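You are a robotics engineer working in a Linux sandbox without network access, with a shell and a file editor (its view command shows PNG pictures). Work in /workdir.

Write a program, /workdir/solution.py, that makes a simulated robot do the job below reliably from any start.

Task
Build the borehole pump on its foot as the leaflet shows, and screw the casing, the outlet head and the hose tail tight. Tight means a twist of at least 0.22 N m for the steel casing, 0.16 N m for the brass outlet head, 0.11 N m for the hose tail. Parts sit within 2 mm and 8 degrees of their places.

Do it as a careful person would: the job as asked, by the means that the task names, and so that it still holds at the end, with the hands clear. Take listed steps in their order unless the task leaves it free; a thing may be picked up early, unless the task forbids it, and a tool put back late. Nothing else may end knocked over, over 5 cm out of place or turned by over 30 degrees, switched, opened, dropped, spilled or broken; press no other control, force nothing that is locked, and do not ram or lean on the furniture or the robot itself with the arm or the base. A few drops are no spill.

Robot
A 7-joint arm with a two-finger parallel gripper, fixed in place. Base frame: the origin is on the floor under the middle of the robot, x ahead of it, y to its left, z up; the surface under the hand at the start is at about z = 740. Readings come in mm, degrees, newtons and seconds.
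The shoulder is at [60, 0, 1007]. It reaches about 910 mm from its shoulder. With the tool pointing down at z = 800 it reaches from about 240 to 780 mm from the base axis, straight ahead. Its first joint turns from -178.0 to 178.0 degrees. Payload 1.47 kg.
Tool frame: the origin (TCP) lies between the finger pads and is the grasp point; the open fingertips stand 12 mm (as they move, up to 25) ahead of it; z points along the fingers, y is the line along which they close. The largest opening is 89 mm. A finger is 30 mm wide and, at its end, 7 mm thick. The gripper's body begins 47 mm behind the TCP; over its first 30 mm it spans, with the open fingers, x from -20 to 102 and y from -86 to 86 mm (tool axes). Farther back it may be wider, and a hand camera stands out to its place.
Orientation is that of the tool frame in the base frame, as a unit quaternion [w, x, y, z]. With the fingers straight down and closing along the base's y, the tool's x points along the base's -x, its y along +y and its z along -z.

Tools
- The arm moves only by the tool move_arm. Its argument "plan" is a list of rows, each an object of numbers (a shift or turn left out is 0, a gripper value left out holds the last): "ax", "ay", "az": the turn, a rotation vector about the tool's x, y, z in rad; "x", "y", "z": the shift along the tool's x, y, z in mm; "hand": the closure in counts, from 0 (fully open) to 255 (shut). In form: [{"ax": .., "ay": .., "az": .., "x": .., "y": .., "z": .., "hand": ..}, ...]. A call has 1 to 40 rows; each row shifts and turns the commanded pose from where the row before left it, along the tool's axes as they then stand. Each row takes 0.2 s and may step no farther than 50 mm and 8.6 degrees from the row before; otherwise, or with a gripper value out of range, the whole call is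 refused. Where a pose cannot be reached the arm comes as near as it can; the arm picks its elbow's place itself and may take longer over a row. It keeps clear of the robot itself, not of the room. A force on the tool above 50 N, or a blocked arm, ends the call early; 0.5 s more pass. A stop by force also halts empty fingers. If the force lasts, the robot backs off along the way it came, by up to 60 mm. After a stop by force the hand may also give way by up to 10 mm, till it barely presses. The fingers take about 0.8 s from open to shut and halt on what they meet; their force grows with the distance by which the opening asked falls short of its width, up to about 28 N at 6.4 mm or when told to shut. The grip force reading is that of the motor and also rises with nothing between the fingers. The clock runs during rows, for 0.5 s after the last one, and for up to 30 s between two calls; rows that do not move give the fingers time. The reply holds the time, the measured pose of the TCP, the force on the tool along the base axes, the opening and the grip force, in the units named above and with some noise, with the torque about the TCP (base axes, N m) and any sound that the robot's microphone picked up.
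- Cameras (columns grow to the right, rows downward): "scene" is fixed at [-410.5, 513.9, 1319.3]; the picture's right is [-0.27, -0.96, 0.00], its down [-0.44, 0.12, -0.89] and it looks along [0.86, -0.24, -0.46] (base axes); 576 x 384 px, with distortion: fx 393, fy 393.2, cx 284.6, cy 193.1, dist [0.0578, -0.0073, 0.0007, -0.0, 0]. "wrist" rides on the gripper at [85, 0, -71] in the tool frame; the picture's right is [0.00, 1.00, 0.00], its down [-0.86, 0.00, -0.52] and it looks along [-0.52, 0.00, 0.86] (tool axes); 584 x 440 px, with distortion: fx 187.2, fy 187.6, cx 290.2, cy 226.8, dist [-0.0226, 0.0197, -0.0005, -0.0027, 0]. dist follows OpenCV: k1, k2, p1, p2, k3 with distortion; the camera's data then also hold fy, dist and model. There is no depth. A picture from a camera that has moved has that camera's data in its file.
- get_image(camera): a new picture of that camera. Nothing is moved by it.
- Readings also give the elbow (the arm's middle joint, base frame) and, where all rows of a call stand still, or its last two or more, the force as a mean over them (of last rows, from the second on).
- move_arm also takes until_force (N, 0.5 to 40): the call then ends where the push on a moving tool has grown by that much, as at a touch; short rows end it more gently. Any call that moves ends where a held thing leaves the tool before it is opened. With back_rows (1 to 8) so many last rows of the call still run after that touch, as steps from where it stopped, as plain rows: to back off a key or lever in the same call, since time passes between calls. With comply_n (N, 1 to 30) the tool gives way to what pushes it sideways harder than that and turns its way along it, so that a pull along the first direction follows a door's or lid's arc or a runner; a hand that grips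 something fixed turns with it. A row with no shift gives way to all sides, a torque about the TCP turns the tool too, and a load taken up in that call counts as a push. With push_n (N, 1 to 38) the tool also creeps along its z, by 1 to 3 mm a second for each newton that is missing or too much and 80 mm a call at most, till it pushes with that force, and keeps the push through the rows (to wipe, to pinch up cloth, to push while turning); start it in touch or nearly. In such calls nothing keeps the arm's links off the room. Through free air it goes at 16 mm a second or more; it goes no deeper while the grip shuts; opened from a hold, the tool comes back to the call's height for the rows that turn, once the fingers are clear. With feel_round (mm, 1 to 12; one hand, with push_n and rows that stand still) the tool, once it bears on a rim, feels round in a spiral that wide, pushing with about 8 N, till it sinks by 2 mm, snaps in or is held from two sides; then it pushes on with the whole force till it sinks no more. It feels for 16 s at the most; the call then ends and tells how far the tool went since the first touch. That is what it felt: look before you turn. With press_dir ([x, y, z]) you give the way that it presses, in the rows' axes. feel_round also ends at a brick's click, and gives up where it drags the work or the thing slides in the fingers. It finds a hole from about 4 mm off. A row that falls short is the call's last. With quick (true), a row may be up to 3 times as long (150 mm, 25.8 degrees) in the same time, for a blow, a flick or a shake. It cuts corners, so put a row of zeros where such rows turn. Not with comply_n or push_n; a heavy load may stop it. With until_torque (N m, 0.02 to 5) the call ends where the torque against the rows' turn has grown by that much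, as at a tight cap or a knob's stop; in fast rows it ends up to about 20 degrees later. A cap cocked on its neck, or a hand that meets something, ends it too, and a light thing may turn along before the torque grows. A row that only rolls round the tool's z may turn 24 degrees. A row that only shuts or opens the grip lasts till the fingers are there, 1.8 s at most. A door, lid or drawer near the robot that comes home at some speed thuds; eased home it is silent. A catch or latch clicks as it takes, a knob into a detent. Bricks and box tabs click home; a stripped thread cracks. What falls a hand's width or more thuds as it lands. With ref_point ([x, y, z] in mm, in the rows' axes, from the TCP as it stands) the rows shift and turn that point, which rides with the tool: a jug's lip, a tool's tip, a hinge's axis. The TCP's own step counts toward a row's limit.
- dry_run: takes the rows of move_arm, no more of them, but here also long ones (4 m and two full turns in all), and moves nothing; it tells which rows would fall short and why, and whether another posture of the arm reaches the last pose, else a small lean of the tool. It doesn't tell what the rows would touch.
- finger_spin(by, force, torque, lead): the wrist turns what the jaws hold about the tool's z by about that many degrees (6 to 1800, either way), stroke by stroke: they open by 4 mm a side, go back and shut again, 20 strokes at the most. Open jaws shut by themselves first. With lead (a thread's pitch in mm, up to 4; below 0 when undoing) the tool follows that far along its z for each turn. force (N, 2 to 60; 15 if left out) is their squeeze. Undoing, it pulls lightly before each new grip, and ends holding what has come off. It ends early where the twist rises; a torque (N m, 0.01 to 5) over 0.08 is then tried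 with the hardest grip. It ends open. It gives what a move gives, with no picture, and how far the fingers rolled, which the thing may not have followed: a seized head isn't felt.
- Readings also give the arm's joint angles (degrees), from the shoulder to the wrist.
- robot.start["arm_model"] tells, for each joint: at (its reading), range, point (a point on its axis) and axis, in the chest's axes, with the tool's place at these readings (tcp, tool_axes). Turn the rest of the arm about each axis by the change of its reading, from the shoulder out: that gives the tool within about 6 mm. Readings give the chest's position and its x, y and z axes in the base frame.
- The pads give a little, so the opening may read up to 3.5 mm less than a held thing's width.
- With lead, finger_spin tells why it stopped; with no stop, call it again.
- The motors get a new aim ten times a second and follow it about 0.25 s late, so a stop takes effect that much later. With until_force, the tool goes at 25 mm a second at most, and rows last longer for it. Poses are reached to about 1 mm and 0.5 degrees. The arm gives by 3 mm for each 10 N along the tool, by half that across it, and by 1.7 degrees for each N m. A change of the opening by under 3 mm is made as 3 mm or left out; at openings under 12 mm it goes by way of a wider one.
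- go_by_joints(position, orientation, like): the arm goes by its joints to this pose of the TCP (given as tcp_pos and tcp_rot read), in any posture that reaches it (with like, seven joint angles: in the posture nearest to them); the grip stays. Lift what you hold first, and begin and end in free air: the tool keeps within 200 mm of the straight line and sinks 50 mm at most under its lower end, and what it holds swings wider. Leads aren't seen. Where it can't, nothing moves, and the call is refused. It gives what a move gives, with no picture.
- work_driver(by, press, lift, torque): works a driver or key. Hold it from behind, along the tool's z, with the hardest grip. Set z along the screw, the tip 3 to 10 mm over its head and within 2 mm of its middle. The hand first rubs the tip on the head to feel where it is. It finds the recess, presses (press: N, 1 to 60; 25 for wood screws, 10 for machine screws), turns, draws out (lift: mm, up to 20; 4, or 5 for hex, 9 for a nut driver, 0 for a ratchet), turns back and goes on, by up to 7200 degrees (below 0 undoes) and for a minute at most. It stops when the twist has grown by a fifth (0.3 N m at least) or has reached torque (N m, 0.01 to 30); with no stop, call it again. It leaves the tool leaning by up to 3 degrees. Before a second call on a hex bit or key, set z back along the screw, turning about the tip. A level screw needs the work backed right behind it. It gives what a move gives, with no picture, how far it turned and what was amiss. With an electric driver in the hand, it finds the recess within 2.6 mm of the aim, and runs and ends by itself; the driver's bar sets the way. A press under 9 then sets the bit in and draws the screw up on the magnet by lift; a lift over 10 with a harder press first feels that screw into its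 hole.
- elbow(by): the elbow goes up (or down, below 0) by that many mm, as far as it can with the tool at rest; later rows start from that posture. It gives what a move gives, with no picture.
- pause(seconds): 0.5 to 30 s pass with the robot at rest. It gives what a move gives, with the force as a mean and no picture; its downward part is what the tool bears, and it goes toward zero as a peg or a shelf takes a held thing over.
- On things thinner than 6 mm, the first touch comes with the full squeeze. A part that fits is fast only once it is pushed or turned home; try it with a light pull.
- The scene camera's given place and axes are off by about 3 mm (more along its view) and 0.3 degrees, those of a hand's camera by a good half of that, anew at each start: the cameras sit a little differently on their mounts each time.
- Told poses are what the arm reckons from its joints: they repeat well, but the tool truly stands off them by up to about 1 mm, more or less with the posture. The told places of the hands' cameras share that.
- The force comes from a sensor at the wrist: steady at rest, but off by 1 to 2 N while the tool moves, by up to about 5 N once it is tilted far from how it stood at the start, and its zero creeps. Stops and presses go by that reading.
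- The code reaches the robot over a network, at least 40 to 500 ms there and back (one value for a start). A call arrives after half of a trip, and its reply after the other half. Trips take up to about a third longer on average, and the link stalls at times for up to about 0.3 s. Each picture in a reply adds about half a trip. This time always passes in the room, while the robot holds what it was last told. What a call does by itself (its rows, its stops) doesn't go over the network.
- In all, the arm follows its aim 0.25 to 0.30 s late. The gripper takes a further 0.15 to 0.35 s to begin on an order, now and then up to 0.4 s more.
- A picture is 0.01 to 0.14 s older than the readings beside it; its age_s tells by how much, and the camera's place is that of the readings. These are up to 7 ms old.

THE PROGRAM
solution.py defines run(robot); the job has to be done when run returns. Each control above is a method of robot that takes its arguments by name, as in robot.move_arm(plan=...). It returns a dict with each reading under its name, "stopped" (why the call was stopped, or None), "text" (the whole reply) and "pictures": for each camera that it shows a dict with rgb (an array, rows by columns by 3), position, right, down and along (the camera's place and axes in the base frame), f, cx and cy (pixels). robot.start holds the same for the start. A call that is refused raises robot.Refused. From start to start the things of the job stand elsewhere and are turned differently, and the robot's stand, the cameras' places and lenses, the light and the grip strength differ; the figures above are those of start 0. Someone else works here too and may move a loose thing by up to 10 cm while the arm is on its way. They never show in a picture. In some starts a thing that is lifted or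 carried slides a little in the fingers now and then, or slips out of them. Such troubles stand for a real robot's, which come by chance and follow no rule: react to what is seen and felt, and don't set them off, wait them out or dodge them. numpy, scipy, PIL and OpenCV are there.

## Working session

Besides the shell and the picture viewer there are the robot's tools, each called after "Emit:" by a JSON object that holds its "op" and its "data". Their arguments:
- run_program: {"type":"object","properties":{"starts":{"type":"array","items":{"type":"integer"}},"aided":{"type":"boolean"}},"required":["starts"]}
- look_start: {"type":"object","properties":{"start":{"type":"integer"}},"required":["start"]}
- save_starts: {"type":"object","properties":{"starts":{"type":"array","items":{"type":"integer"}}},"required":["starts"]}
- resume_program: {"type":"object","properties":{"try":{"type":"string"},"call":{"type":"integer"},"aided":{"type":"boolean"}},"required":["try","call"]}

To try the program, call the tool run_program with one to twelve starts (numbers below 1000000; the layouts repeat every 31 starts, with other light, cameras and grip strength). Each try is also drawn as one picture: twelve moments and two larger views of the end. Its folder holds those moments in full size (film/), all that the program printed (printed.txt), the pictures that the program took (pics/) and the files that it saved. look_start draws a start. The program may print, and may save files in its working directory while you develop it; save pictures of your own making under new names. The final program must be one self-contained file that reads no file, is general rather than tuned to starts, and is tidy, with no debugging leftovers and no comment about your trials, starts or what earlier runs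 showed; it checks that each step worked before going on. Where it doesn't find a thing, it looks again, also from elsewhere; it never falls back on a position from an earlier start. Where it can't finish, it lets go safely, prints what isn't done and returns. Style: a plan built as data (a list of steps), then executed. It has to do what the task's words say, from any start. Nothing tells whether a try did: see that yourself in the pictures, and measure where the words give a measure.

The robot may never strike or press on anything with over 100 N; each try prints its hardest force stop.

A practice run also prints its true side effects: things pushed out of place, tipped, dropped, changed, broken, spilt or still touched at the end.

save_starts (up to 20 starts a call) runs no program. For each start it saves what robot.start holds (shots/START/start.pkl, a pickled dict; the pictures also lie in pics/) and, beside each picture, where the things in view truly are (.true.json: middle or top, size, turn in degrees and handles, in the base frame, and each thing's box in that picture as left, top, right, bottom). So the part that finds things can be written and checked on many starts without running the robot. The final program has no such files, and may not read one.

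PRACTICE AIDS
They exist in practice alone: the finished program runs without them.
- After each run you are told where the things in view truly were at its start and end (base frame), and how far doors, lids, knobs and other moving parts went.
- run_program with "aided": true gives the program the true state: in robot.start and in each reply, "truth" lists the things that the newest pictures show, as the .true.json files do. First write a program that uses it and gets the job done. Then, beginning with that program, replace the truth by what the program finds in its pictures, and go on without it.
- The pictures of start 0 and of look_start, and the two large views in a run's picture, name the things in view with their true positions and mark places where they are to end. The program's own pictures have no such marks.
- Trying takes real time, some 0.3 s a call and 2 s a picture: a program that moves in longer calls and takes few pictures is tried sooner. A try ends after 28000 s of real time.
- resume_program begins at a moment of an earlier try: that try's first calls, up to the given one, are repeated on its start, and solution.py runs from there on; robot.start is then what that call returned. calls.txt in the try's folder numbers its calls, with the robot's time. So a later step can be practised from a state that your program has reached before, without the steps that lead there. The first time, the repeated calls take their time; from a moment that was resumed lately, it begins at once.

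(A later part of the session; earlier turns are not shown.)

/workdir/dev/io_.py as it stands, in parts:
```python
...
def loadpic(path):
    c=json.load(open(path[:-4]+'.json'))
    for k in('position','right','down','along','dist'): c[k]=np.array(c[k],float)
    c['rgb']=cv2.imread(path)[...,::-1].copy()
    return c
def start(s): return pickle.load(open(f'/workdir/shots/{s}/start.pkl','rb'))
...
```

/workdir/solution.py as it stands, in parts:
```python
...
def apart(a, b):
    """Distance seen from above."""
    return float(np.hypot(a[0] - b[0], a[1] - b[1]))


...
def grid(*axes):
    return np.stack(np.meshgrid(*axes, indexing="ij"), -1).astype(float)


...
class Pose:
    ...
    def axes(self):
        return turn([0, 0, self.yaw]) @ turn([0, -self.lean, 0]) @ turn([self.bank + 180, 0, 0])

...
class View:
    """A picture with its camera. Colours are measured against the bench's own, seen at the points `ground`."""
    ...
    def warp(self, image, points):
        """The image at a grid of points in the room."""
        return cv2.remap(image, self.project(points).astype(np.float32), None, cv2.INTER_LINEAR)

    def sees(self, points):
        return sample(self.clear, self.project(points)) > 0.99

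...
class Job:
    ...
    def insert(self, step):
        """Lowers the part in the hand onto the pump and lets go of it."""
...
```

```bash
cd /workdir; cat tmp/endcheck.py; python tmp/endcheck.py 046; ls runs/046_start325 runs/046_start325/pics | head -40; head -5 runs/046_start325/calls.txt
```

```text
import sys,glob,cv2,numpy as np
tiles=[]
for d in sorted(glob.glob('runs/'+sys.argv[1]+'*')):
    fs=sorted(glob.glob(d+'/film/*'))
    a,b=cv2.imread(fs[0]),cv2.imread(fs[-1])
    diff=np.abs(cv2.GaussianBlur(a,(0,0),1).astype(int)-cv2.GaussianBlur(b,(0,0),1)).max(axis=2)
    t=b.copy(); t[diff>35]=(0.45*t[diff>35]+0.55*np.array([255,0,255])).astype(np.uint8)
    t=cv2.resize(t,(432,288),interpolation=cv2.INTER_AREA); cv2.putText(t,d.split('start')[1],(4,16),0,.55,(0,0,0),2); tiles.append(t)
tiles+=[0*tiles[0]]*(-len(tiles)%3)
cv2.imwrite('tmp/a.png',np.vstack([np.hstack(tiles[i:i+3]) for i in range(0,len(tiles),3)]))
runs/046_start325:
calls.txt
film
film.png
pics
printed.txt
solution.py

runs/046_start325/pics:
000_scene.json
000_scene.png
000_wrist.json
000_wrist.png
003_wrist.json
003_wrist.png
008_wrist.json
008_wrist.png
015_wrist.json
015_wrist.png
023_wrist.json
023_wrist.png
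027_wrist.json
027_wrist.png
030_wrist.json
030_wrist.png
035_wrist.json
035_wrist.png
039_wrist.json
039_wrist.png
043_wrist.json
043_wrist.png
046_wrist.json
046_wrist.png
051_wrist.json
051_wrist.png
056_wrist.json
056_wrist.png
063_wrist.json
063_wrist.png
068_wrist.json
1 2.2 s go_by_joints
2 3.4 s move_arm
3 3.7 s get_image
4 5.3 s move_arm
5 6.3 s go_by_joints
```

View /workdir/tmp/a.png

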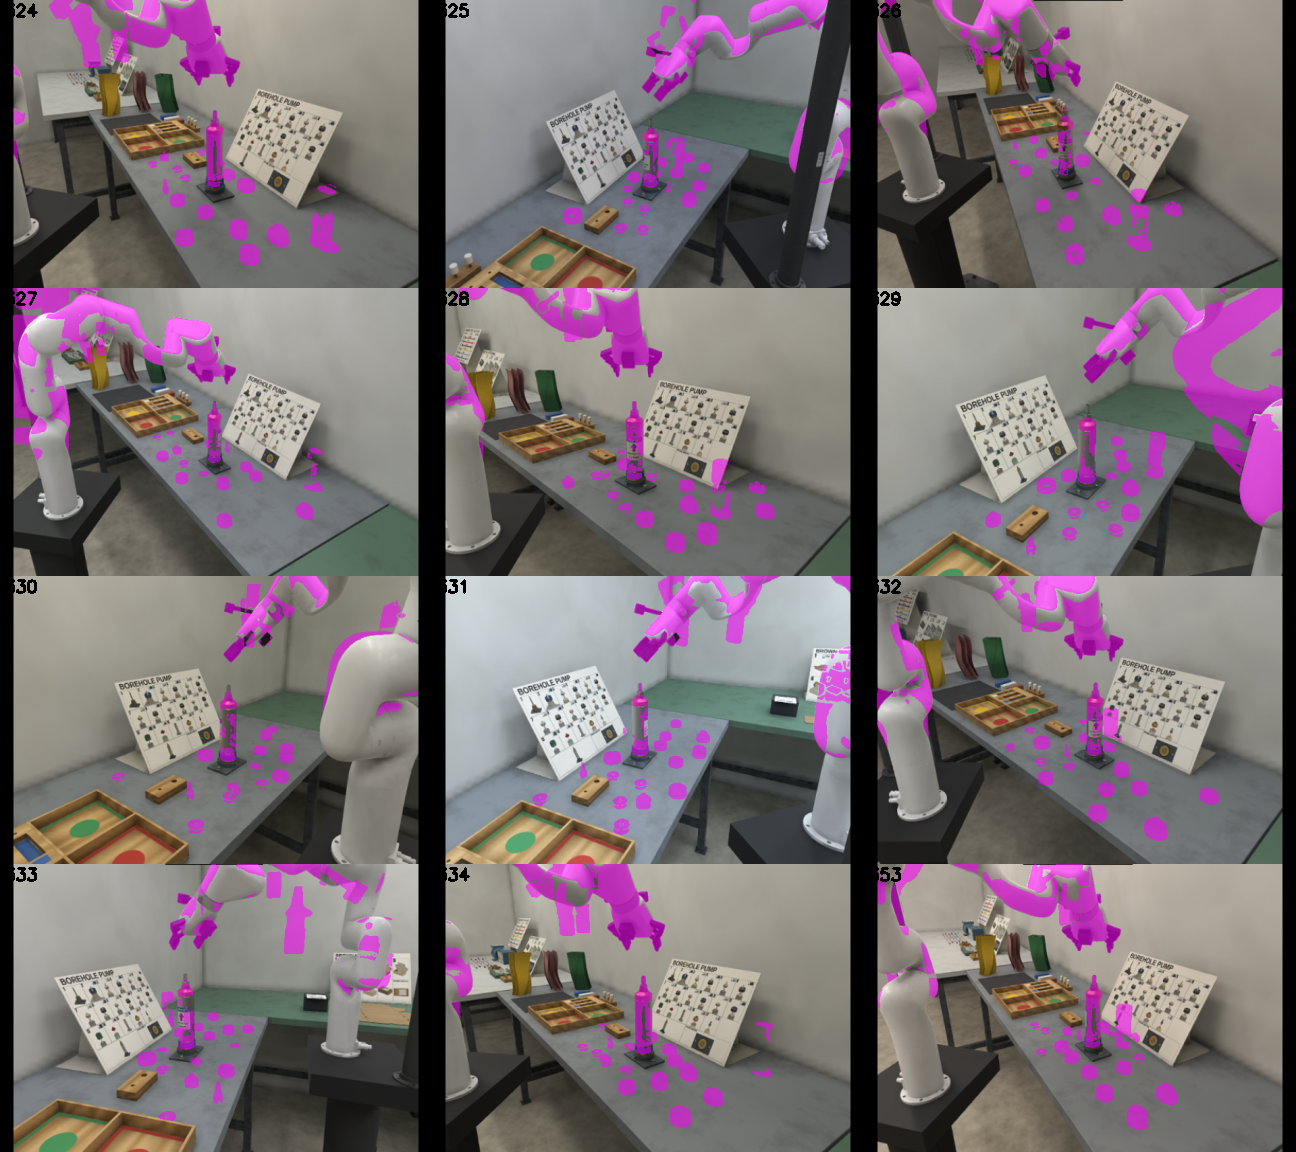

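```bash
cd /workdir && cat dev/io_.py | head -30; for s in 325 326 330 331; do echo $s: $(ls runs/046_start$s/pics | grep wrist.png | cut -d_ -f1 | tr '\n' ' '); done
```

```text
import json,pickle,numpy as np,cv2
def loadpic(path):
    c=json.load(open(path[:-4]+'.json'))
    for k in('position','right','down','along','dist'): c[k]=np.array(c[k],float)
    c['rgb']=cv2.imread(path)[...,::-1].copy()
    return c
def start(s): return pickle.load(open(f'/workdir/shots/{s}/start.pkl','rb'))
def truth(s):
    T={}
    for c in('scene','wrist'):
        for t in json.load(open(f'/workdir/shots/{s}/pics/000_{c}.true.json'))['things']:
            T[(t['name'],tuple(t['centre']))]=t
    return list(T.values())
325: 000 003 008 015 023 027 030 035 039 043 046 051 056 063 068 074 079 085 090 104 118 123 129 134 139 145 159 165 170 184 190 208 215 232 239 255 274 278 281 285 288 291 294 299 303 308 313 318 322 327 332 338 344 357 364 376 382 395 401 416 421 434 439 452 458 471 483 487 492 497 503 519 524 529 533 539 547 563 569 600 606 635 640
326: 000 005 009 016 023 027 031 036 039 043 046 051 057 063 068 074 079 085 090 104 109 114 120 125 132 137 148 154 159 173 178 191 197 210 217 233 240 257 264 278 283 297 303 319 324 337 342 355 373 376 379 384 387 390 393 398 402 407 411 416 421 426 430 435 447 451 456 460 466 472 487 494 510 517 555 561 593 598 616 619 622 626 629 632 635 640 644 649 653 658 664
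330: 000 006 011 017 025 028 032 037 041 044 048 053 058 065 070 076 081 087 092 106 112 123 130 137 154 159 173 179 193 213 216 219 224 227 230 233 238 242 248 252 257 261 267 271 277 283 297 303 315 321 335 342 358 364 377 390 395 400 404 409 415 430 436 452 457 470 475 489 494 524 530 559 564
331: 000 005 010 016 024 028 031 036 040 044 047 053 058 064 069 075 080 086 091 105 111 121 128 134 148 154 169 188 191 194 198 202 205 208 213 217 223 227 232 237 242 246 253 259 277 283 299 304 318 324 339 345 358 363 378 383 395 401 414 421 434 439 453 458 489 495 524 530
```

```bash
cd /workdir && cat > tmp/miss.py <<'E'
import sys; sys.path.insert(0,'dev')
from io_ import *
import solution as S
cases={325:(255,[274,278,281,285,288,291,294]),326:(598,[616,619,622,626,629,632,635]),330:(193,[213,216,219,224,227,230,233]),331:(169,[188,191,194,198,202,205,208])}
top=[];bot=[]
for s,(last,sv) in cases.items():
    P=lambda n: loadpic(f'runs/046_start{s}/pics/{n:03d}_wrist.png')
    p=P(last); v=S.View(p)
    c=v.position+v.axes[2]*(750-v.position[2])/v.axes[2][2]
    pts=S.grid(np.arange(160,-160,-1)+c[0],np.arange(160,-160,-1)+c[1],[750])[:,:,0]
    a=v.warp(p['rgb'],pts)
    ims=[];
    for n in sv:
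        q=P(n); w=S.View(q)
        if w.sees(c[None])[0]: ims.append((S.apart(w.position,c),w.warp(q['rgb'],pts)))
    b=min(ims,key=lambda t:t[0])[1]
    a=a.copy(); cv2.putText(a,f'{s} before',(4,16),0,.55,(255,255,0),2); b=b.copy(); cv2.putText(b,'after',(4,16),0,.55,(255,255,0),2)
    top.append(a);bot.append(b)
cv2.imwrite('tmp/b.png',np.vstack([np.hstack(top),np.hstack(bot)])[...,::-1])
E
PYTHONPATH=. PYTHONDONTWRITEBYTECODE=1 python tmp/miss.py
```

```text
Traceback (most recent call last):
  File "/workdir/tmp/miss.py", line 2, in <module>
    from io_ import *
  File "/workdir/dev/io_.py", line 1, in <module>
    import json,pickle,numpy as np,cv2
ModuleNotFoundError: No module named 'cv2'
```

View /workdir/tmp/b.png

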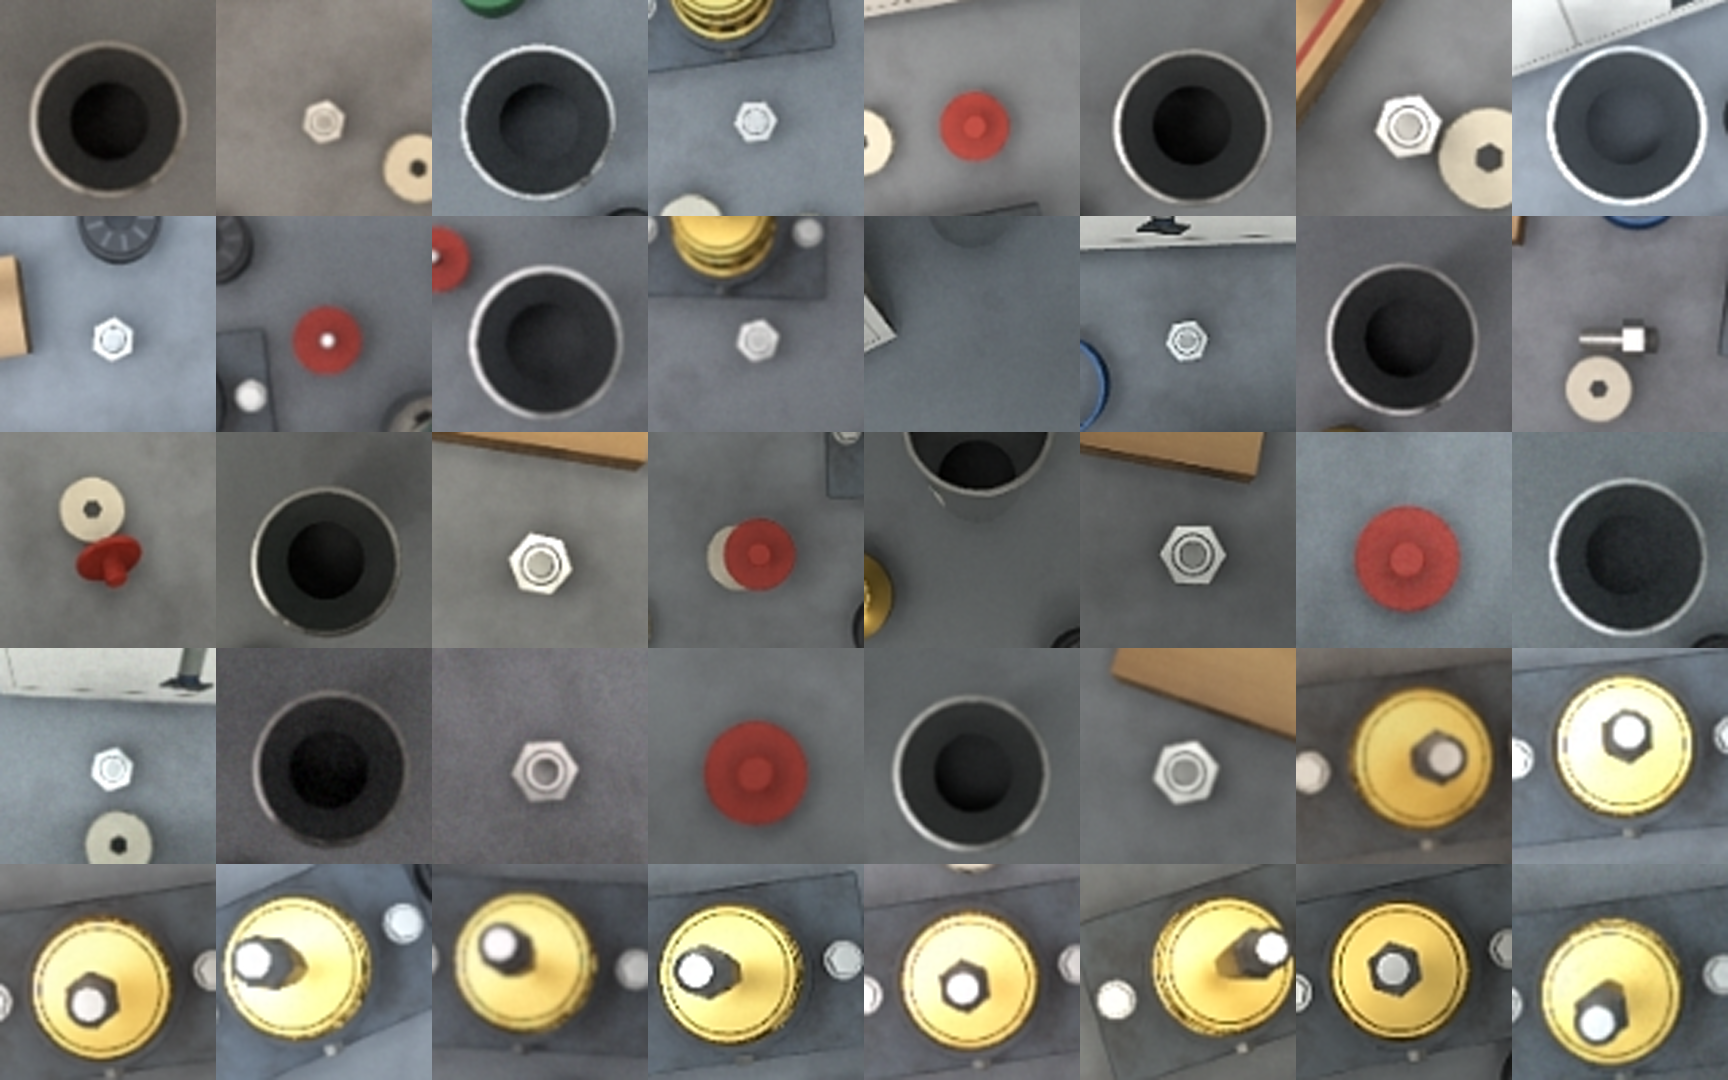

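```bash
cd /workdir && sed -i "1s/.*/import sys; sys.path[:0]=['dev','.']/" tmp/miss.py && PYTHONDONTWRITEBYTECODE=1 python tmp/miss.py && echo ok
```

```text
ok
```

View /workdir/tmp/b.png

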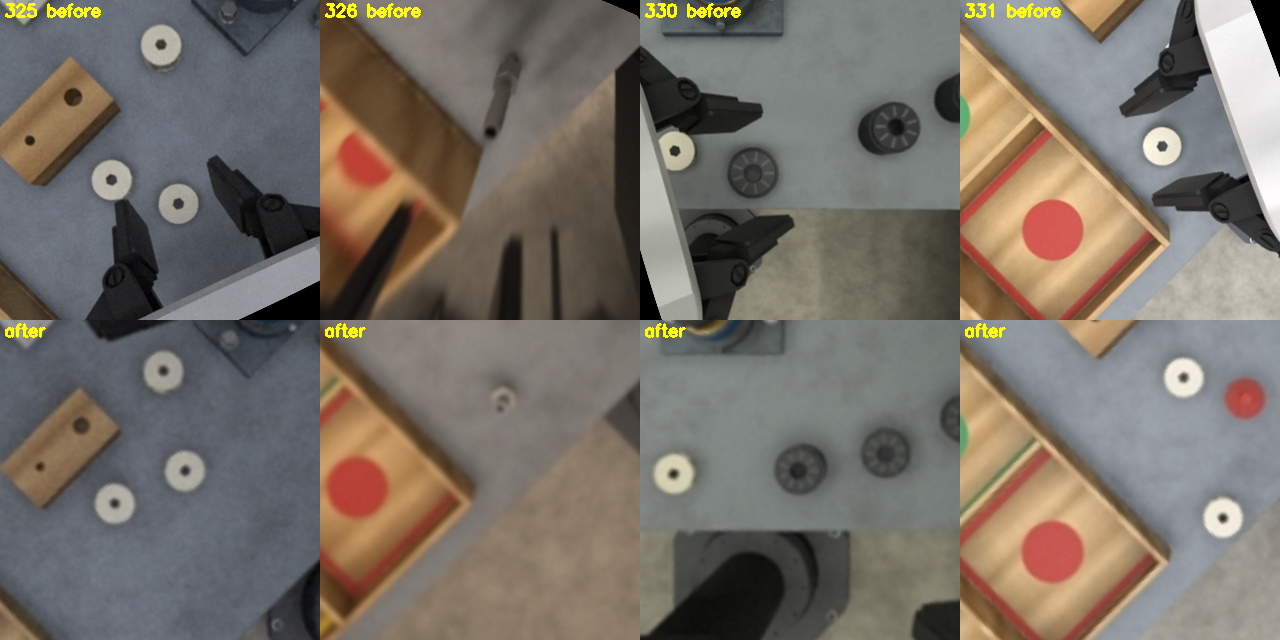

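```bash
cd /workdir && python - <<'E'
import json
L=[l.split() for l in open('runs/046_start326/calls.txt')]
imgs=[l[0] for l in L if l[-1]=='get_image']
import glob
pics=sorted(glob.glob('runs/046_start326/pics/*_wrist.png'))[1:]
m=dict(zip([p.split('/')[-1][:3] for p in pics],imgs)); print(len(pics),len(imgs))
for k in ('593','598','616','635','658','664'): print(k,m[k])
a=int(m['598'])
for l in L[a-6:a+16]: print(*l)
for k in ('598','640','644','649','653','658','664'):
    j=json.load(open(f'runs/046_start326/pics/{k}_wrist.json')); print(k,j['position'],j['along'])
E
python - <<'E'
import cv2,numpy as np
ims=[cv2.imread(f'/workdir/runs/046_start326/pics/{k}_wrist.png') for k in ('598','658','664')]
cv2.imwrite('/workdir/tmp/b.png',np.hstack(ims))
E
```

```text
90 90
593 539
598 544
616 561
635 580
658 602
664 608
539 1282.7 s get_image
540 1286.6 s move_arm
541 1287.9 s move_arm
542 1290.3 s go_by_joints
543 1292.5 s move_arm
544 1292.7 s get_image
545 1293.9 s move_arm
546 1297.9 s move_arm
547 1299.8 s move_arm
548 1301.4 s move_arm
549 1303.9 s move_arm
550 1305.5 s move_arm
551 1308.0 s go_by_joints
552 1309.2 s move_arm
553 1310.1 s move_arm
554 1313.9 s move_arm
555 1315.0 s move_arm
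556 1316.3 s move_arm
557 1318.4 s move_arm
558 1321.5 s go_by_joints
559 1324.0 s go_by_joints
560 1325.0 s move_arm
598 [299.0, 333.1, 855.4] [-0.8574, 0.2729, -0.4361]
640 [186.7, 494.0, 970.1] [0.0329, 0.0021, -0.9995]
644 [199.0, 353.8, 970.1] [0.0333, 0.002, -0.9995]
649 [239.3, 256.9, 970.2] [-0.0225, 0.0212, -0.9995]
653 [302.2, 420.8, 970.5] [-0.0221, 0.0227, -0.9995]
658 [177.6, 375.5, 962.8] [-0.0941, 0.2203, -0.9709]
664 [471.7, 186.9, 1136.2] [0.0343, 0.238, -0.9706]
```

View /workdir/tmp/b.png

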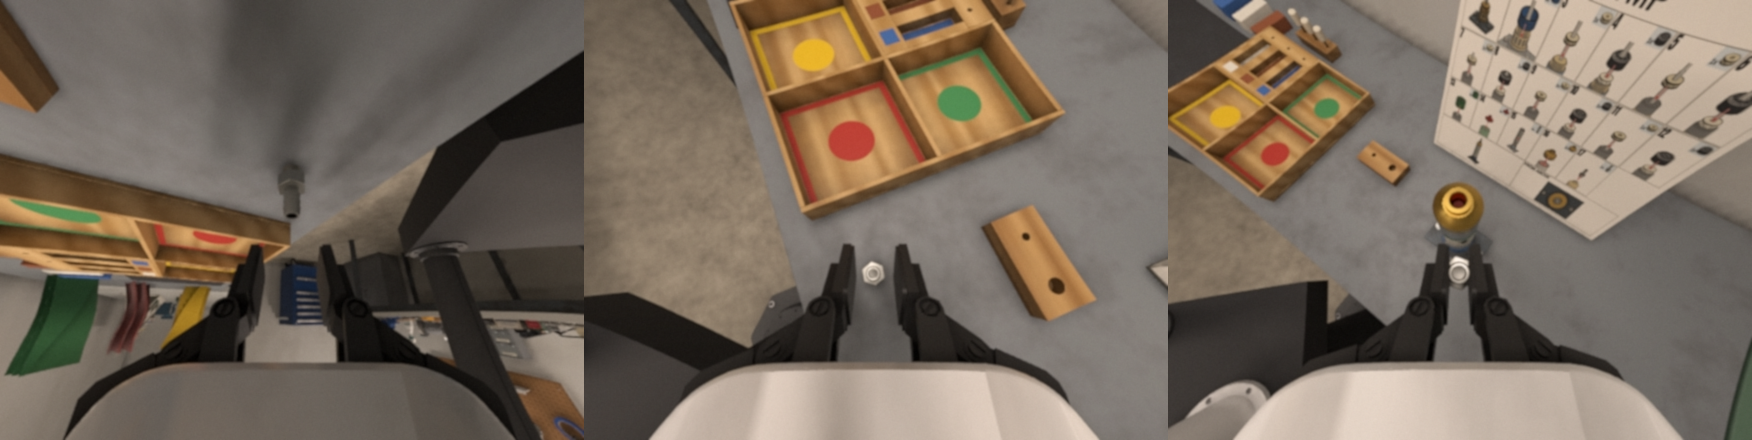

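```bash
cd /workdir && cat > solution.py <<'E'
def run(robot):
    print({k: robot.start[k] for k in ("tcp_pos", "opening", "finger_force", "force")})
    robot.get_image(camera="wrist")
E
```

```text
(no output)
```

Emit:
{"op": "resume_program", "data": {"try": "046_start326", "call": 547, "aided": true}}

```text
start 326: the program ran to its end; ended at 1300 s after 1 calls; force stops 0; side effects: bp tail is still touched; picture: runs/047_start326/film.png
truly, at the start (base frame, mm): blue intake screen middle [499.0, 374.0, 751.0], turned 55.0 degrees; cream impeller middle [593.0, 264.0, 746.0], turned -135.0 degrees; black diffuser middle [312.0, 365.0, 751.0], turned 107.0 degrees; cream impeller middle [433.0, 612.0, 746.0], turned 171.0 degrees; black diffuser middle [475.0, 80.0, 751.0], turned -89.0 degrees; cream impeller middle [241.0, 259.0, 746.0], turned -9.0 degrees; black diffuser middle [575.0, 32.0, 751.0], turned -99.0 degrees; cream impeller middle [398.0, 321.0, 746.0], turned 130.0 degrees; black diffuser middle [320.0, 223.0, 751.0], turned 2.0 degrees; cream impeller middle [545.0, 154.0, 746.0], turned 118.0 degrees; black diffuser middle [641.0, -54.0, 751.0], turned 38.0 degrees; green shaft guide middle [862.0, 220.0, 755.0], turned 158.0 degrees; red poppet middle [220.0, 461.0, 755.0], turned -79.0 degrees; steel casing middle [780.0, 58.0, 812.0], turned -13.0 degrees; brass outlet head middle [693.0, 115.0, 758.0], turned -99.0 degrees; hose tail middle [179.0, 370.0, 763.0], turned 18.0 degrees
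truly, at the end (base frame, mm): blue intake screen middle [480.0, 255.0, 779.0], turned 72.0 degrees; steel casing middle [481.0, 255.0, 864.0], turned 10.0 degrees; brass outlet head middle [481.0, 255.0, 948.0], turned -69.0 degrees; hose tail middle [177.0, 373.0, 763.0], turned 33.0 degrees; small drilled block middle [336.0, 456.0, 751.0], turned -45.0 degrees; polishing kit tray middle [81.0, 640.0, 757.0], turned -45.0 degrees
{'tcp_pos': [195.2, 367.2, 784.5], 'opening': 13.6, 'finger_force': 24.8, 'force': [-0.7, 0.1, 2.7]}
```

```bash
cd /workdir && cp tmp/solution_046.py solution.py && md5sum solution.py && ls runs | tail -2
```

```text
dce0fe0ff9688c665d0f01cfbf86af83  solution.py
046_start353
047_start326
```

Emit:
{"op": "run_program", "data": {"starts": [354,366,367,368,369,370,371,372,374,376,380,383], "aided": false}}

```text
start 354: the program ran to its end; ended at 1286 s after 489 calls; force stops 0; side effects: none; picture: runs/048_start354/film.png
truly, at the start (base frame, mm): blue intake screen middle [482.0, 614.0, 751.0], turned -45.0 degrees; cream impeller middle [366.0, 368.0, 746.0], turned 81.0 degrees; black diffuser middle [458.0, 110.0, 751.0], turned 124.0 degrees; cream impeller middle [138.0, 459.0, 746.0], turned 71.0 degrees; black diffuser middle [705.0, 124.0, 751.0], turned -150.0 degrees; cream impeller middle [310.0, 452.0, 746.0], turned -146.0 degrees; black diffuser middle [356.0, 246.0, 751.0], turned 155.0 degrees; cream impeller middle [482.0, 432.0, 746.0], turned -105.0 degrees; black diffuser middle [606.0, 137.0, 751.0], turned -168.0 degrees; cream impeller middle [457.0, 239.0, 746.0], turned -54.0 degrees; black diffuser middle [521.0, 213.0, 751.0], turned 138.0 degrees; green shaft guide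 middle [862.0, 199.0, 755.0], turned 25.0 degrees; red poppet middle [227.0, 381.0, 755.0], turned 84.0 degrees; steel casing middle [654.0, 218.0, 812.0], turned 150.0 degrees; brass outlet head middle [610.0, 331.0, 758.0], turned -131.0 degrees; hose tail middle [510.0, 467.0, 763.0], turned -116.0 degrees
truly, at the end (base frame, mm): blue intake screen middle [481.0, 325.0, 779.0], turned -43.0 degrees; steel casing middle [481.0, 325.0, 864.0], turned 173.0 degrees; brass outlet head middle [481.0, 325.0, 948.0], turned -119.0 degrees; hose tail middle [481.0, 325.0, 980.0], turned -99.0 degrees; leaflet middle [708.0, 462.0, 873.0], turned -46.0 degrees; small drilled block middle [336.0, 527.0, 751.0], turned -45.0 degrees
Trouble fitting the hose tail: stopped in row 7: the held thing left the tool; the commanded pose is now the measured one
The pump is built, and its three threads are tight.

start 366: the program ran to its end; ended at 1039 s after 421 calls; force stops 0; side effects: none; picture: runs/048_start366/film.png
truly, at the start (base frame, mm): blue intake screen middle [510.0, 394.0, 751.0], turned -54.0 degrees; cream impeller middle [496.0, 560.0, 746.0], turned -132.0 degrees; black diffuser middle [577.0, 83.0, 751.0], turned 7.0 degrees; cream impeller middle [600.0, 363.0, 746.0], turned 86.0 degrees; black diffuser middle [523.0, 180.0, 751.0], turned 93.0 degrees; cream impeller middle [255.0, 307.0, 746.0], turned 117.0 degrees; black diffuser middle [403.0, 238.0, 751.0], turned 78.0 degrees; cream impeller middle [327.0, 413.0, 746.0], turned -33.0 degrees; black diffuser middle [575.0, -42.0, 751.0], turned 61.0 degrees; cream impeller middle [467.0, 292.0, 746.0], turned 9.0 degrees; black diffuser middle [752.0, 5.0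, 751.0], turned 58.0 degrees; green shaft guide middle [722.0, 209.0, 755.0], turned -76.0 degrees; red poppet middle [369.0, 314.0, 755.0], turned 79.0 degrees; steel casing middle [707.0, 108.0, 812.0], turned 57.0 degrees; brass outlet head middle [634.0, 150.0, 758.0], turned -48.0 degrees; hose tail middle [313.0, 520.0, 763.0], turned -141.0 degrees
truly, at the end (base frame, mm): blue intake screen middle [552.0, 254.0, 779.0], turned -118.0 degrees; steel casing middle [552.0, 255.0, 864.0], turned 81.0 degrees; brass outlet head middle [552.0, 255.0, 948.0], turned -29.0 degrees; hose tail middle [552.0, 255.0, 980.0], turned 170.0 degrees; leaflet middle [750.0, 422.0, 873.0], turned -47.0 degrees; small drilled block middle [407.0, 456.0, 751.0], turned -45.0 degrees
The pump is built, and its three threads are tight.

start 367: the program ran to its end; ended at 1190 s after 491 calls; force stops 0; side effects: none; picture: runs/048_start367/film.png
truly, at the start (base frame, mm): blue intake screen middle [495.0, 460.0, 751.0], turned -35.0 degrees; cream impeller middle [169.0, 373.0, 746.0], turned -139.0 degrees; black diffuser middle [687.0, 68.0, 751.0], turned -21.0 degrees; cream impeller middle [273.0, 320.0, 746.0], turned 62.0 degrees; black diffuser middle [550.0, 125.0, 751.0], turned -42.0 degrees; cream impeller middle [399.0, 291.0, 746.0], turned -101.0 degrees; black diffuser middle [637.0, 322.0, 751.0], turned 99.0 degrees; cream impeller middle [326.0, 441.0, 746.0], turned 48.0 degrees; black diffuser middle [458.0, 164.0, 751.0], turned -142.0 degrees; cream impeller middle [468.0, 357.0, 745.0], turned 73.0 degrees; black diffuser middle [560.0, 399.0, 751.0], turned 163.0 degrees; green shaft guide middle [677.0, 229.0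, 755.0], turned 133.0 degrees; red poppet middle [250.0, 392.0, 755.0], turned -128.0 degrees; steel casing middle [763.0, 191.0, 812.0], turned -24.0 degrees; brass outlet head middle [598.0, 203.0, 758.0], turned -133.0 degrees; hose tail middle [364.0, 199.0, 763.0], turned 9.0 degrees
truly, at the end (base frame, mm): blue intake screen middle [516.0, 290.0, 779.0], turned -39.0 degrees; steel casing middle [516.0, 290.0, 864.0], turned 11.0 degrees; brass outlet head middle [516.0, 290.0, 948.0], turned -114.0 degrees; hose tail middle [516.0, 290.0, 980.0], turned 5.0 degrees; leaflet middle [703.0, 476.0, 873.0], turned -45.0 degrees; small drilled block middle [371.0, 491.0, 751.0], turned -45.0 degrees
Trouble fitting the impeller: the fingers did not close on the impeller
The pump is built, and its three threads are tight.

start 368: the program ran to its end; ended at 1693 s after 644 calls; force stops 0; side effects: none; picture: runs/048_start368/film.png
truly, at the start (base frame, mm): blue intake screen middle [592.0, 218.0, 751.0], turned -45.0 degrees; cream impeller middle [499.0, 419.0, 746.0], turned -23.0 degrees; black diffuser middle [588.0, -211.0, 751.0], turned 39.0 degrees; cream impeller middle [394.0, 345.0, 746.0], turned 33.0 degrees; black diffuser middle [470.0, -189.0, 751.0], turned 7.0 degrees; cream impeller middle [431.0, 213.0, 746.0], turned 87.0 degrees; black diffuser middle [736.0, -160.0, 751.0], turned 91.0 degrees; cream impeller middle [479.0, 113.0, 746.0], turned -171.0 degrees; black diffuser middle [649.0, -12.0, 751.0], turned -115.0 degrees; cream impeller middle [695.0, 328.0, 746.0], turned -123.0 degrees; black diffuser middle [645.0, -86.0, 751.0], turned -95.0 degrees; green shaft guide middle [561.0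, -44.0, 755.0], turned -67.0 degrees; red poppet middle [689.0, 66.0, 755.0], turned 20.0 degrees; steel casing middle [755.0, -231.0, 812.0], turned -99.0 degrees; brass outlet head middle [455.0, -32.0, 758.0], turned 18.0 degrees; hose tail middle [376.0, 109.0, 763.0], turned -29.0 degrees
truly, at the end (base frame, mm): blue intake screen middle [570.0, 90.0, 779.0], turned -107.0 degrees; steel casing middle [570.0, 90.0, 864.0], turned -79.0 degrees; brass outlet head middle [570.0, 90.0, 948.0], turned 25.0 degrees; hose tail middle [570.0, 90.0, 980.0], turned -35.0 degrees; leaflet middle [834.0, 90.0, 873.0], turned -90.0 degrees; small drilled block middle [610.0, 335.0, 751.0], turned -90.0 degrees
Trouble fitting the diffuser: stopped in row 6: the held thing left the tool; the commanded pose is now the measured one
Trouble fitting the impeller: the fingers did not close on the impeller
The pump is built, and its three threads are tight.

start 369: the program ran to its end; ended at 1262 s after 524 calls; force stops 0; side effects: none; picture: runs/048_start369/film.png
truly, at the start (base frame, mm): blue intake screen middle [707.0, -112.0, 751.0], turned 14.0 degrees; cream impeller middle [455.0, -14.0, 746.0], turned -92.0 degrees; black diffuser middle [499.0, -87.0, 751.0], turned 22.0 degrees; cream impeller middle [688.0, -9.0, 746.0], turned 179.0 degrees; black diffuser middle [555.0, -169.0, 751.0], turned 135.0 degrees; cream impeller middle [544.0, 5.0, 745.0], turned -107.0 degrees; black diffuser middle [679.0, -281.0, 751.0], turned 170.0 degrees; cream impeller middle [565.0, 212.0, 746.0], turned 45.0 degrees; black diffuser middle [630.0, -463.0, 751.0], turned 81.0 degrees; cream impeller middle [504.0, 80.0, 746.0],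 turned -138.0 degrees; black diffuser middle [466.0, -221.0, 751.0], turned -73.0 degrees; green shaft guide middle [492.0, -318.0, 755.0], turned 180.0 degrees; red poppet middle [546.0, -6.0, 766.0], turned 147.0 degrees; steel casing middle [766.0, -472.0, 812.0], turned 137.0 degrees; brass outlet head middle [749.0, -367.0, 758.0], turned -171.0 degrees; hose tail middle [599.0, 98.0, 763.0], turned 129.0 degrees
truly, at the end (base frame, mm): blue intake screen middle [620.0, -110.0, 779.0], turned 43.0 degrees; steel casing middle [620.0, -110.0, 864.0], turned 145.0 degrees; brass outlet head middle [620.0, -110.0, 948.0], turned -165.0 degrees; hose tail middle [620.0, -110.0, 980.0], turned 94.0 degrees; leaflet middle [884.0, -110.0, 873.0], turned -90.0 degrees; small drilled block middle [660.0, 135.0, 751.0], turned -90.0 degrees
Trouble fitting the diffuser: the fingers did not close on the diffuser
The pump is built, and its three threads are tight.

start 370: the program ran to its end; ended at 1050 s after 411 calls; force stops 0; side effects: none; picture: runs/048_start370/film.png
truly, at the start (base frame, mm): blue intake screen middle [717.0, -208.0, 751.0], turned 142.0 degrees; cream impeller middle [743.0, 17.0, 746.0], turned -110.0 degrees; black diffuser middle [470.0, -81.0, 751.0], turned 3.0 degrees; cream impeller middle [511.0, 101.0, 746.0], turned -41.0 degrees; black diffuser middle [484.0, -286.0, 751.0], turned 57.0 degrees; cream impeller middle [508.0, 29.0, 746.0], turned -67.0 degrees; black diffuser middle [593.0, -355.0, 751.0], turned -57.0 degrees; cream impeller middle [714.0, -56.0, 746.0], turned 108.0 degrees; black diffuser middle [494.0, -164.0, 751.0], turned -24.0 degrees; cream impeller middle [740.0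, -125.0, 746.0], turned -176.0 degrees; black diffuser middle [630.0, 26.0, 751.0], turned 122.0 degrees; green shaft guide middle [625.0, -269.0, 755.0], turned 130.0 degrees; red poppet middle [804.0, 139.0, 755.0], turned 102.0 degrees; steel casing middle [495.0, -382.0, 812.0], turned -42.0 degrees; brass outlet head middle [702.0, -362.0, 758.0], turned -69.0 degrees; hose tail middle [578.0, 207.0, 763.0], turned 8.0 degrees
truly, at the end (base frame, mm): blue intake screen middle [620.0, -110.0, 779.0], turned 148.0 degrees; steel casing middle [620.0, -110.0, 864.0], turned -8.0 degrees; brass outlet head middle [620.0, -110.0, 948.0], turned -60.0 degrees; hose tail middle [620.0, -110.0, 980.0], turned -31.0 degrees; leaflet middle [884.0, -167.0, 873.0], turned -90.0 degrees; small drilled block middle [660.0, 135.0, 751.0], turned -90.0 degrees
The pump is built, and its three threads are tight.

start 371: the program ran to its end; ended at 1133 s after 443 calls; force stops 0; side effects: none; picture: runs/048_start371/film.png
truly, at the start (base frame, mm): blue intake screen middle [689.0, 249.0, 751.0], turned -42.0 degrees; cream impeller middle [408.0, 215.0, 746.0], turned 142.0 degrees; black diffuser middle [516.0, 68.0, 751.0], turned -29.0 degrees; cream impeller middle [469.0, 162.0, 746.0], turned 140.0 degrees; black diffuser middle [692.0, 72.0, 751.0], turned -54.0 degrees; cream impeller middle [305.0, 236.0, 746.0], turned -17.0 degrees; black diffuser middle [805.0, 81.0, 751.0], turned -103.0 degrees; cream impeller middle [512.0, 642.0, 746.0], turned -30.0 degrees; black diffuser middle [718.0, 170.0, 751.0], turned 149.0 degrees; cream impeller middle [427.0, 99.0, 746.0], turned 75.0 degrees; black diffuser middle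 [617.0, -39.0, 751.0], turned 163.0 degrees; green shaft guide middle [571.0, 360.0, 755.0], turned 74.0 degrees; red poppet middle [327.0, 378.0, 755.0], turned -102.0 degrees; steel casing middle [865.0, 193.0, 812.0], turned 167.0 degrees; brass outlet head middle [608.0, 145.0, 758.0], turned 39.0 degrees; hose tail middle [475.0, 287.0, 763.0], turned 106.0 degrees
truly, at the end (base frame, mm): blue intake screen middle [551.0, 254.0, 779.0], turned -44.0 degrees; steel casing middle [552.0, 255.0, 864.0], turned 176.0 degrees; brass outlet head middle [552.0, 255.0, 948.0], turned 59.0 degrees; hose tail middle [552.0, 255.0, 980.0], turned 107.0 degrees; leaflet middle [702.0, 458.0, 873.0], turned -46.0 degrees; small drilled block middle [407.0, 456.0, 751.0], turned -45.0 degrees
The pump is built, and its three threads are tight.

start 372: the program ran to its end; ended at 1383 s after 508 calls; force stops 0; side effects: none; picture: runs/048_start372/film.png
truly, at the start (base frame, mm): blue intake screen middle [378.0, 616.0, 751.0], turned -134.0 degrees; cream impeller middle [202.0, 484.0, 746.0], turned 101.0 degrees; black diffuser middle [575.0, 221.0, 751.0], turned -35.0 degrees; cream impeller middle [284.0, 210.0, 746.0], turned 122.0 degrees; black diffuser middle [462.0, 57.0, 751.0], turned -15.0 degrees; cream impeller middle [136.0, 435.0, 746.0], turned -141.0 degrees; black diffuser middle [369.0, 134.0, 751.0], turned 161.0 degrees; cream impeller middle [323.0, 298.0, 746.0], turned 22.0 degrees; black diffuser middle [539.0, 123.0, 751.0], turned -67.0 degrees; cream impeller middle [410.0, 423.0, 746.0], turned -60.0 degrees; black diffuser middle [665.0, 210.0, 751.0], turned -48.0 degrees; green shaft guide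 middle [699.0, 143.0, 755.0], turned 118.0 degrees; red poppet middle [186.0, 332.0, 755.0], turned 1.0 degrees; steel casing middle [628.0, -3.0, 812.0], turned -3.0 degrees; brass outlet head middle [424.0, 194.0, 758.0], turned -146.0 degrees; hose tail middle [292.0, 351.0, 763.0], turned 134.0 degrees
truly, at the end (base frame, mm): blue intake screen middle [445.0, 289.0, 779.0], turned -148.0 degrees; steel casing middle [445.0, 290.0, 864.0], turned 38.0 degrees; brass outlet head middle [445.0, 290.0, 948.0], turned -126.0 degrees; hose tail middle [445.0, 290.0, 980.0], turned 127.0 degrees; leaflet middle [622.0, 457.0, 873.0], turned -44.0 degrees; small drilled block middle [301.0, 491.0, 751.0], turned -45.0 degrees
Trouble fitting the impeller: stopped in row 4: the held thing left the tool; the commanded pose is now the measured one
The pump is built, and its three threads are tight.

start 374: the program ran to its end; ended at 1261 s after 512 calls; force stops 0; side effects: none; picture: runs/048_start374/film.png
truly, at the start (base frame, mm): blue intake screen middle [546.0, 527.0, 751.0], turned -72.0 degrees; cream impeller middle [438.0, 661.0, 746.0], turned -52.0 degrees; black diffuser middle [637.0, 463.0, 751.0], turned 160.0 degrees; cream impeller middle [428.0, 328.0, 746.0], turned -72.0 degrees; black diffuser middle [693.0, 139.0, 751.0], turned -98.0 degrees; cream impeller middle [280.0, 482.0, 746.0], turned -51.0 degrees; black diffuser middle [543.0, 168.0, 751.0], turned 75.0 degrees; cream impeller middle [366.0, 394.0, 746.0], turned -93.0 degrees; black diffuser middle [781.0, 336.0, 751.0], turned 57.0 degrees; cream impeller middle [461.0, 264.0, 746.0], turned 44.0 degrees; black diffuser middle [894.0,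 249.0, 751.0], turned 89.0 degrees; green shaft guide middle [658.0, 318.0, 755.0], turned -176.0 degrees; red poppet middle [224.0, 539.0, 755.0], turned -131.0 degrees; steel casing middle [589.0, 253.0, 812.0], turned -105.0 degrees; brass outlet head middle [796.0, 182.0, 758.0], turned 142.0 degrees; hose tail middle [502.0, 335.0, 763.0], turned -139.0 degrees
truly, at the end (base frame, mm): blue intake screen middle [551.0, 396.0, 779.0], turned -101.0 degrees; steel casing middle [552.0, 396.0, 864.0], turned -84.0 degrees; brass outlet head middle [552.0, 396.0, 948.0], turned 163.0 degrees; hose tail middle [552.0, 396.0, 980.0], turned -128.0 degrees; leaflet middle [738.0, 582.0, 873.0], turned -45.0 degrees; small drilled block middle [407.0, 598.0, 751.0], turned -45.0 degrees
The pump is built, and its three threads are tight.

start 376: the program ran to its end; ended at 1037 s after 426 calls; force stops 0; side effects: none; picture: runs/048_start376/film.png
truly, at the start (base frame, mm): blue intake screen middle [401.0, 440.0, 751.0], turned -56.0 degrees; cream impeller middle [385.0, 162.0, 746.0], turned -130.0 degrees; black diffuser middle [646.0, 242.0, 751.0], turned -64.0 degrees; cream impeller middle [185.0, 476.0, 746.0], turned 45.0 degrees; black diffuser middle [656.0, 93.0, 751.0], turned -170.0 degrees; cream impeller middle [218.0, 308.0, 746.0], turned -94.0 degrees; black diffuser middle [348.0, 322.0, 751.0], turned -61.0 degrees; cream impeller middle [268.0, 403.0, 746.0], turned 171.0 degrees; black diffuser middle [319.0, 206.0, 751.0], turned 174.0 degrees; cream impeller middle [486.0, 382.0, 746.0], turned 139.0 degrees; black diffuser middle [721.0, 201.0, 751.0], turned -48.0 degrees; green shaft guide middle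 [563.0, 43.0, 755.0], turned 123.0 degrees; red poppet middle [533.0, 332.0, 755.0], turned 114.0 degrees; steel casing middle [624.0, -53.0, 812.0], turned 6.0 degrees; brass outlet head middle [550.0, 174.0, 758.0], turned 80.0 degrees; hose tail middle [156.0, 494.0, 763.0], turned -91.0 degrees
truly, at the end (base frame, mm): blue intake screen middle [446.0, 290.0, 779.0], turned -120.0 degrees; steel casing middle [445.0, 290.0, 864.0], turned 55.0 degrees; brass outlet head middle [445.0, 290.0, 948.0], turned 102.0 degrees; hose tail middle [445.0, 290.0, 980.0], turned -127.0 degrees; leaflet middle [632.0, 476.0, 873.0], turned -45.0 degrees; small drilled block middle [301.0, 491.0, 751.0], turned -45.0 degrees
The pump is built, and its three threads are tight.

start 380: the program ran to its end; ended at 1187 s after 483 calls; force stops 0; side effects: none; picture: runs/048_start380/film.png
truly, at the start (base frame, mm): blue intake screen middle [497.0, 522.0, 751.0], turned 81.0 degrees; cream impeller middle [339.0, 453.0, 746.0], turned 12.0 degrees; black diffuser middle [479.0, 212.0, 751.0], turned -59.0 degrees; cream impeller middle [457.0, 696.0, 746.0], turned 152.0 degrees; black diffuser middle [630.0, 434.0, 751.0], turned -23.0 degrees; cream impeller middle [261.0, 499.0, 746.0], turned -38.0 degrees; black diffuser middle [635.0, 319.0, 751.0], turned 2.0 degrees; cream impeller middle [504.0, 627.0, 746.0], turned 127.0 degrees; black diffuser middle [712.0, 378.0, 751.0], turned -57.0 degrees; cream impeller middle [432.0, 329.0, 746.0], turned -43.0 degrees; black diffuser middle [760.0, 124.0, 751.0], turned 65.0 degrees; green shaft guide middle [532.0, 283.0, 755.0], turned -7.0 degrees; red poppet middle [407.0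, 480.0, 755.0], turned 52.0 degrees; steel casing middle [814.0, 283.0, 812.0], turned -97.0 degrees; brass outlet head middle [635.0, 164.0, 758.0], turned -35.0 degrees; hose tail middle [450.0, 424.0, 763.0], turned -21.0 degrees
truly, at the end (base frame, mm): blue intake screen middle [552.0, 396.0, 779.0], turned 99.0 degrees; steel casing middle [552.0, 396.0, 864.0], turned -72.0 degrees; brass outlet head middle [552.0, 396.0, 948.0], turned -5.0 degrees; hose tail middle [552.0, 396.0, 980.0], turned -25.0 degrees; leaflet middle [738.0, 582.0, 873.0], turned -45.0 degrees; small drilled block middle [407.0, 598.0, 751.0], turned -45.0 degrees
The pump is built, and its three threads are tight.

start 383: the program ran to its end; ended at 984 s after 405 calls; force stops 0; side effects: none; picture: runs/048_start383/film.png
truly, at the start (base frame, mm): blue intake screen middle [424.0, 238.0, 751.0], turned -39.0 degrees; cream impeller middle [502.0, 185.0, 746.0], turned 32.0 degrees; black diffuser middle [444.0, 149.0, 751.0], turned -53.0 degrees; cream impeller middle [331.0, 399.0, 746.0], turned 59.0 degrees; black diffuser middle [718.0, 218.0, 751.0], turned 129.0 degrees; cream impeller middle [317.0, 282.0, 746.0], turned -16.0 degrees; black diffuser middle [569.0, 101.0, 751.0], turned 33.0 degrees; cream impeller middle [352.0, 206.0, 746.0], turned -25.0 degrees; black diffuser middle [660.0, 166.0, 751.0], turned 0.0 degrees; cream impeller middle [644.0, 13.0, 746.0], turned 11.0 degrees; black diffuser middle [554.0, 367.0, 751.0], turned -13.0 degrees; green shaft guide middle [833.0, 112.0, 755.0], turned 110.0 degrees; red poppet middle [395.0, 325.0, 755.0], turned 101.0 degrees; steel casing middle [677.0, 293.0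, 812.0], turned -118.0 degrees; brass outlet head middle [762.0, 60.0, 758.0], turned -70.0 degrees; hose tail middle [496.0, 328.0, 763.0], turned 123.0 degrees
truly, at the end (base frame, mm): blue intake screen middle [587.0, 219.0, 779.0], turned -59.0 degrees; steel casing middle [587.0, 219.0, 864.0], turned -96.0 degrees; brass outlet head middle [587.0, 219.0, 948.0], turned -49.0 degrees; hose tail middle [587.0, 219.0, 980.0], turned 115.0 degrees; leaflet middle [773.0, 406.0, 873.0], turned -45.0 degrees; small drilled block middle [442.0, 421.0, 751.0], turned -45.0 degrees
The pump is built, and its three threads are tight.
```

```bash
cd /workdir; python tmp/endcheck.py 048; md5sum solution.py runs/046_start324/solution.py runs/048_start383/solution.py; grep -l "left the tool" runs/04[68]_*/printed.txt | wc -l; grep -l "did not close" runs/04[68]_*/printed.txt | wc -l; cat runs/04[68]_*/printed.txt | sort | uniq -c | cut -c1-130
```

```text
dce0fe0ff9688c665d0f01cfbf86af83  solution.py
dce0fe0ff9688c665d0f01cfbf86af83  runs/046_start324/solution.py
dce0fe0ff9688c665d0f01cfbf86af83  runs/048_start383/solution.py
5
7
     24 The pump is built, and its three threads are tight.
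      1 Trouble fitting the diffuser: stopped in row 6: the held thing left the tool; the commanded pose is now the measured one
      2 Trouble fitting the diffuser: the fingers did not close on the diffuser
      1 Trouble fitting the hose tail: stopped in row 7: the held thing left the tool; the commanded pose is now the measured one
      1 Trouble fitting the hose tail: the fingers did not close on the hose tail
      1 Trouble fitting the impeller: stopped in row 4: the held thing left the tool; the commanded pose is now the measured one
      1 Trouble fitting the impeller: stopped in row 7: the held thing left the tool; the commanded pose is now the measured one
      4 Trouble fitting the impeller: the fingers did not close on the impeller
      1 Trouble fitting the shaft guide: stopped in row 6: the held thing left the tool; the commanded pose is now the measured on
```

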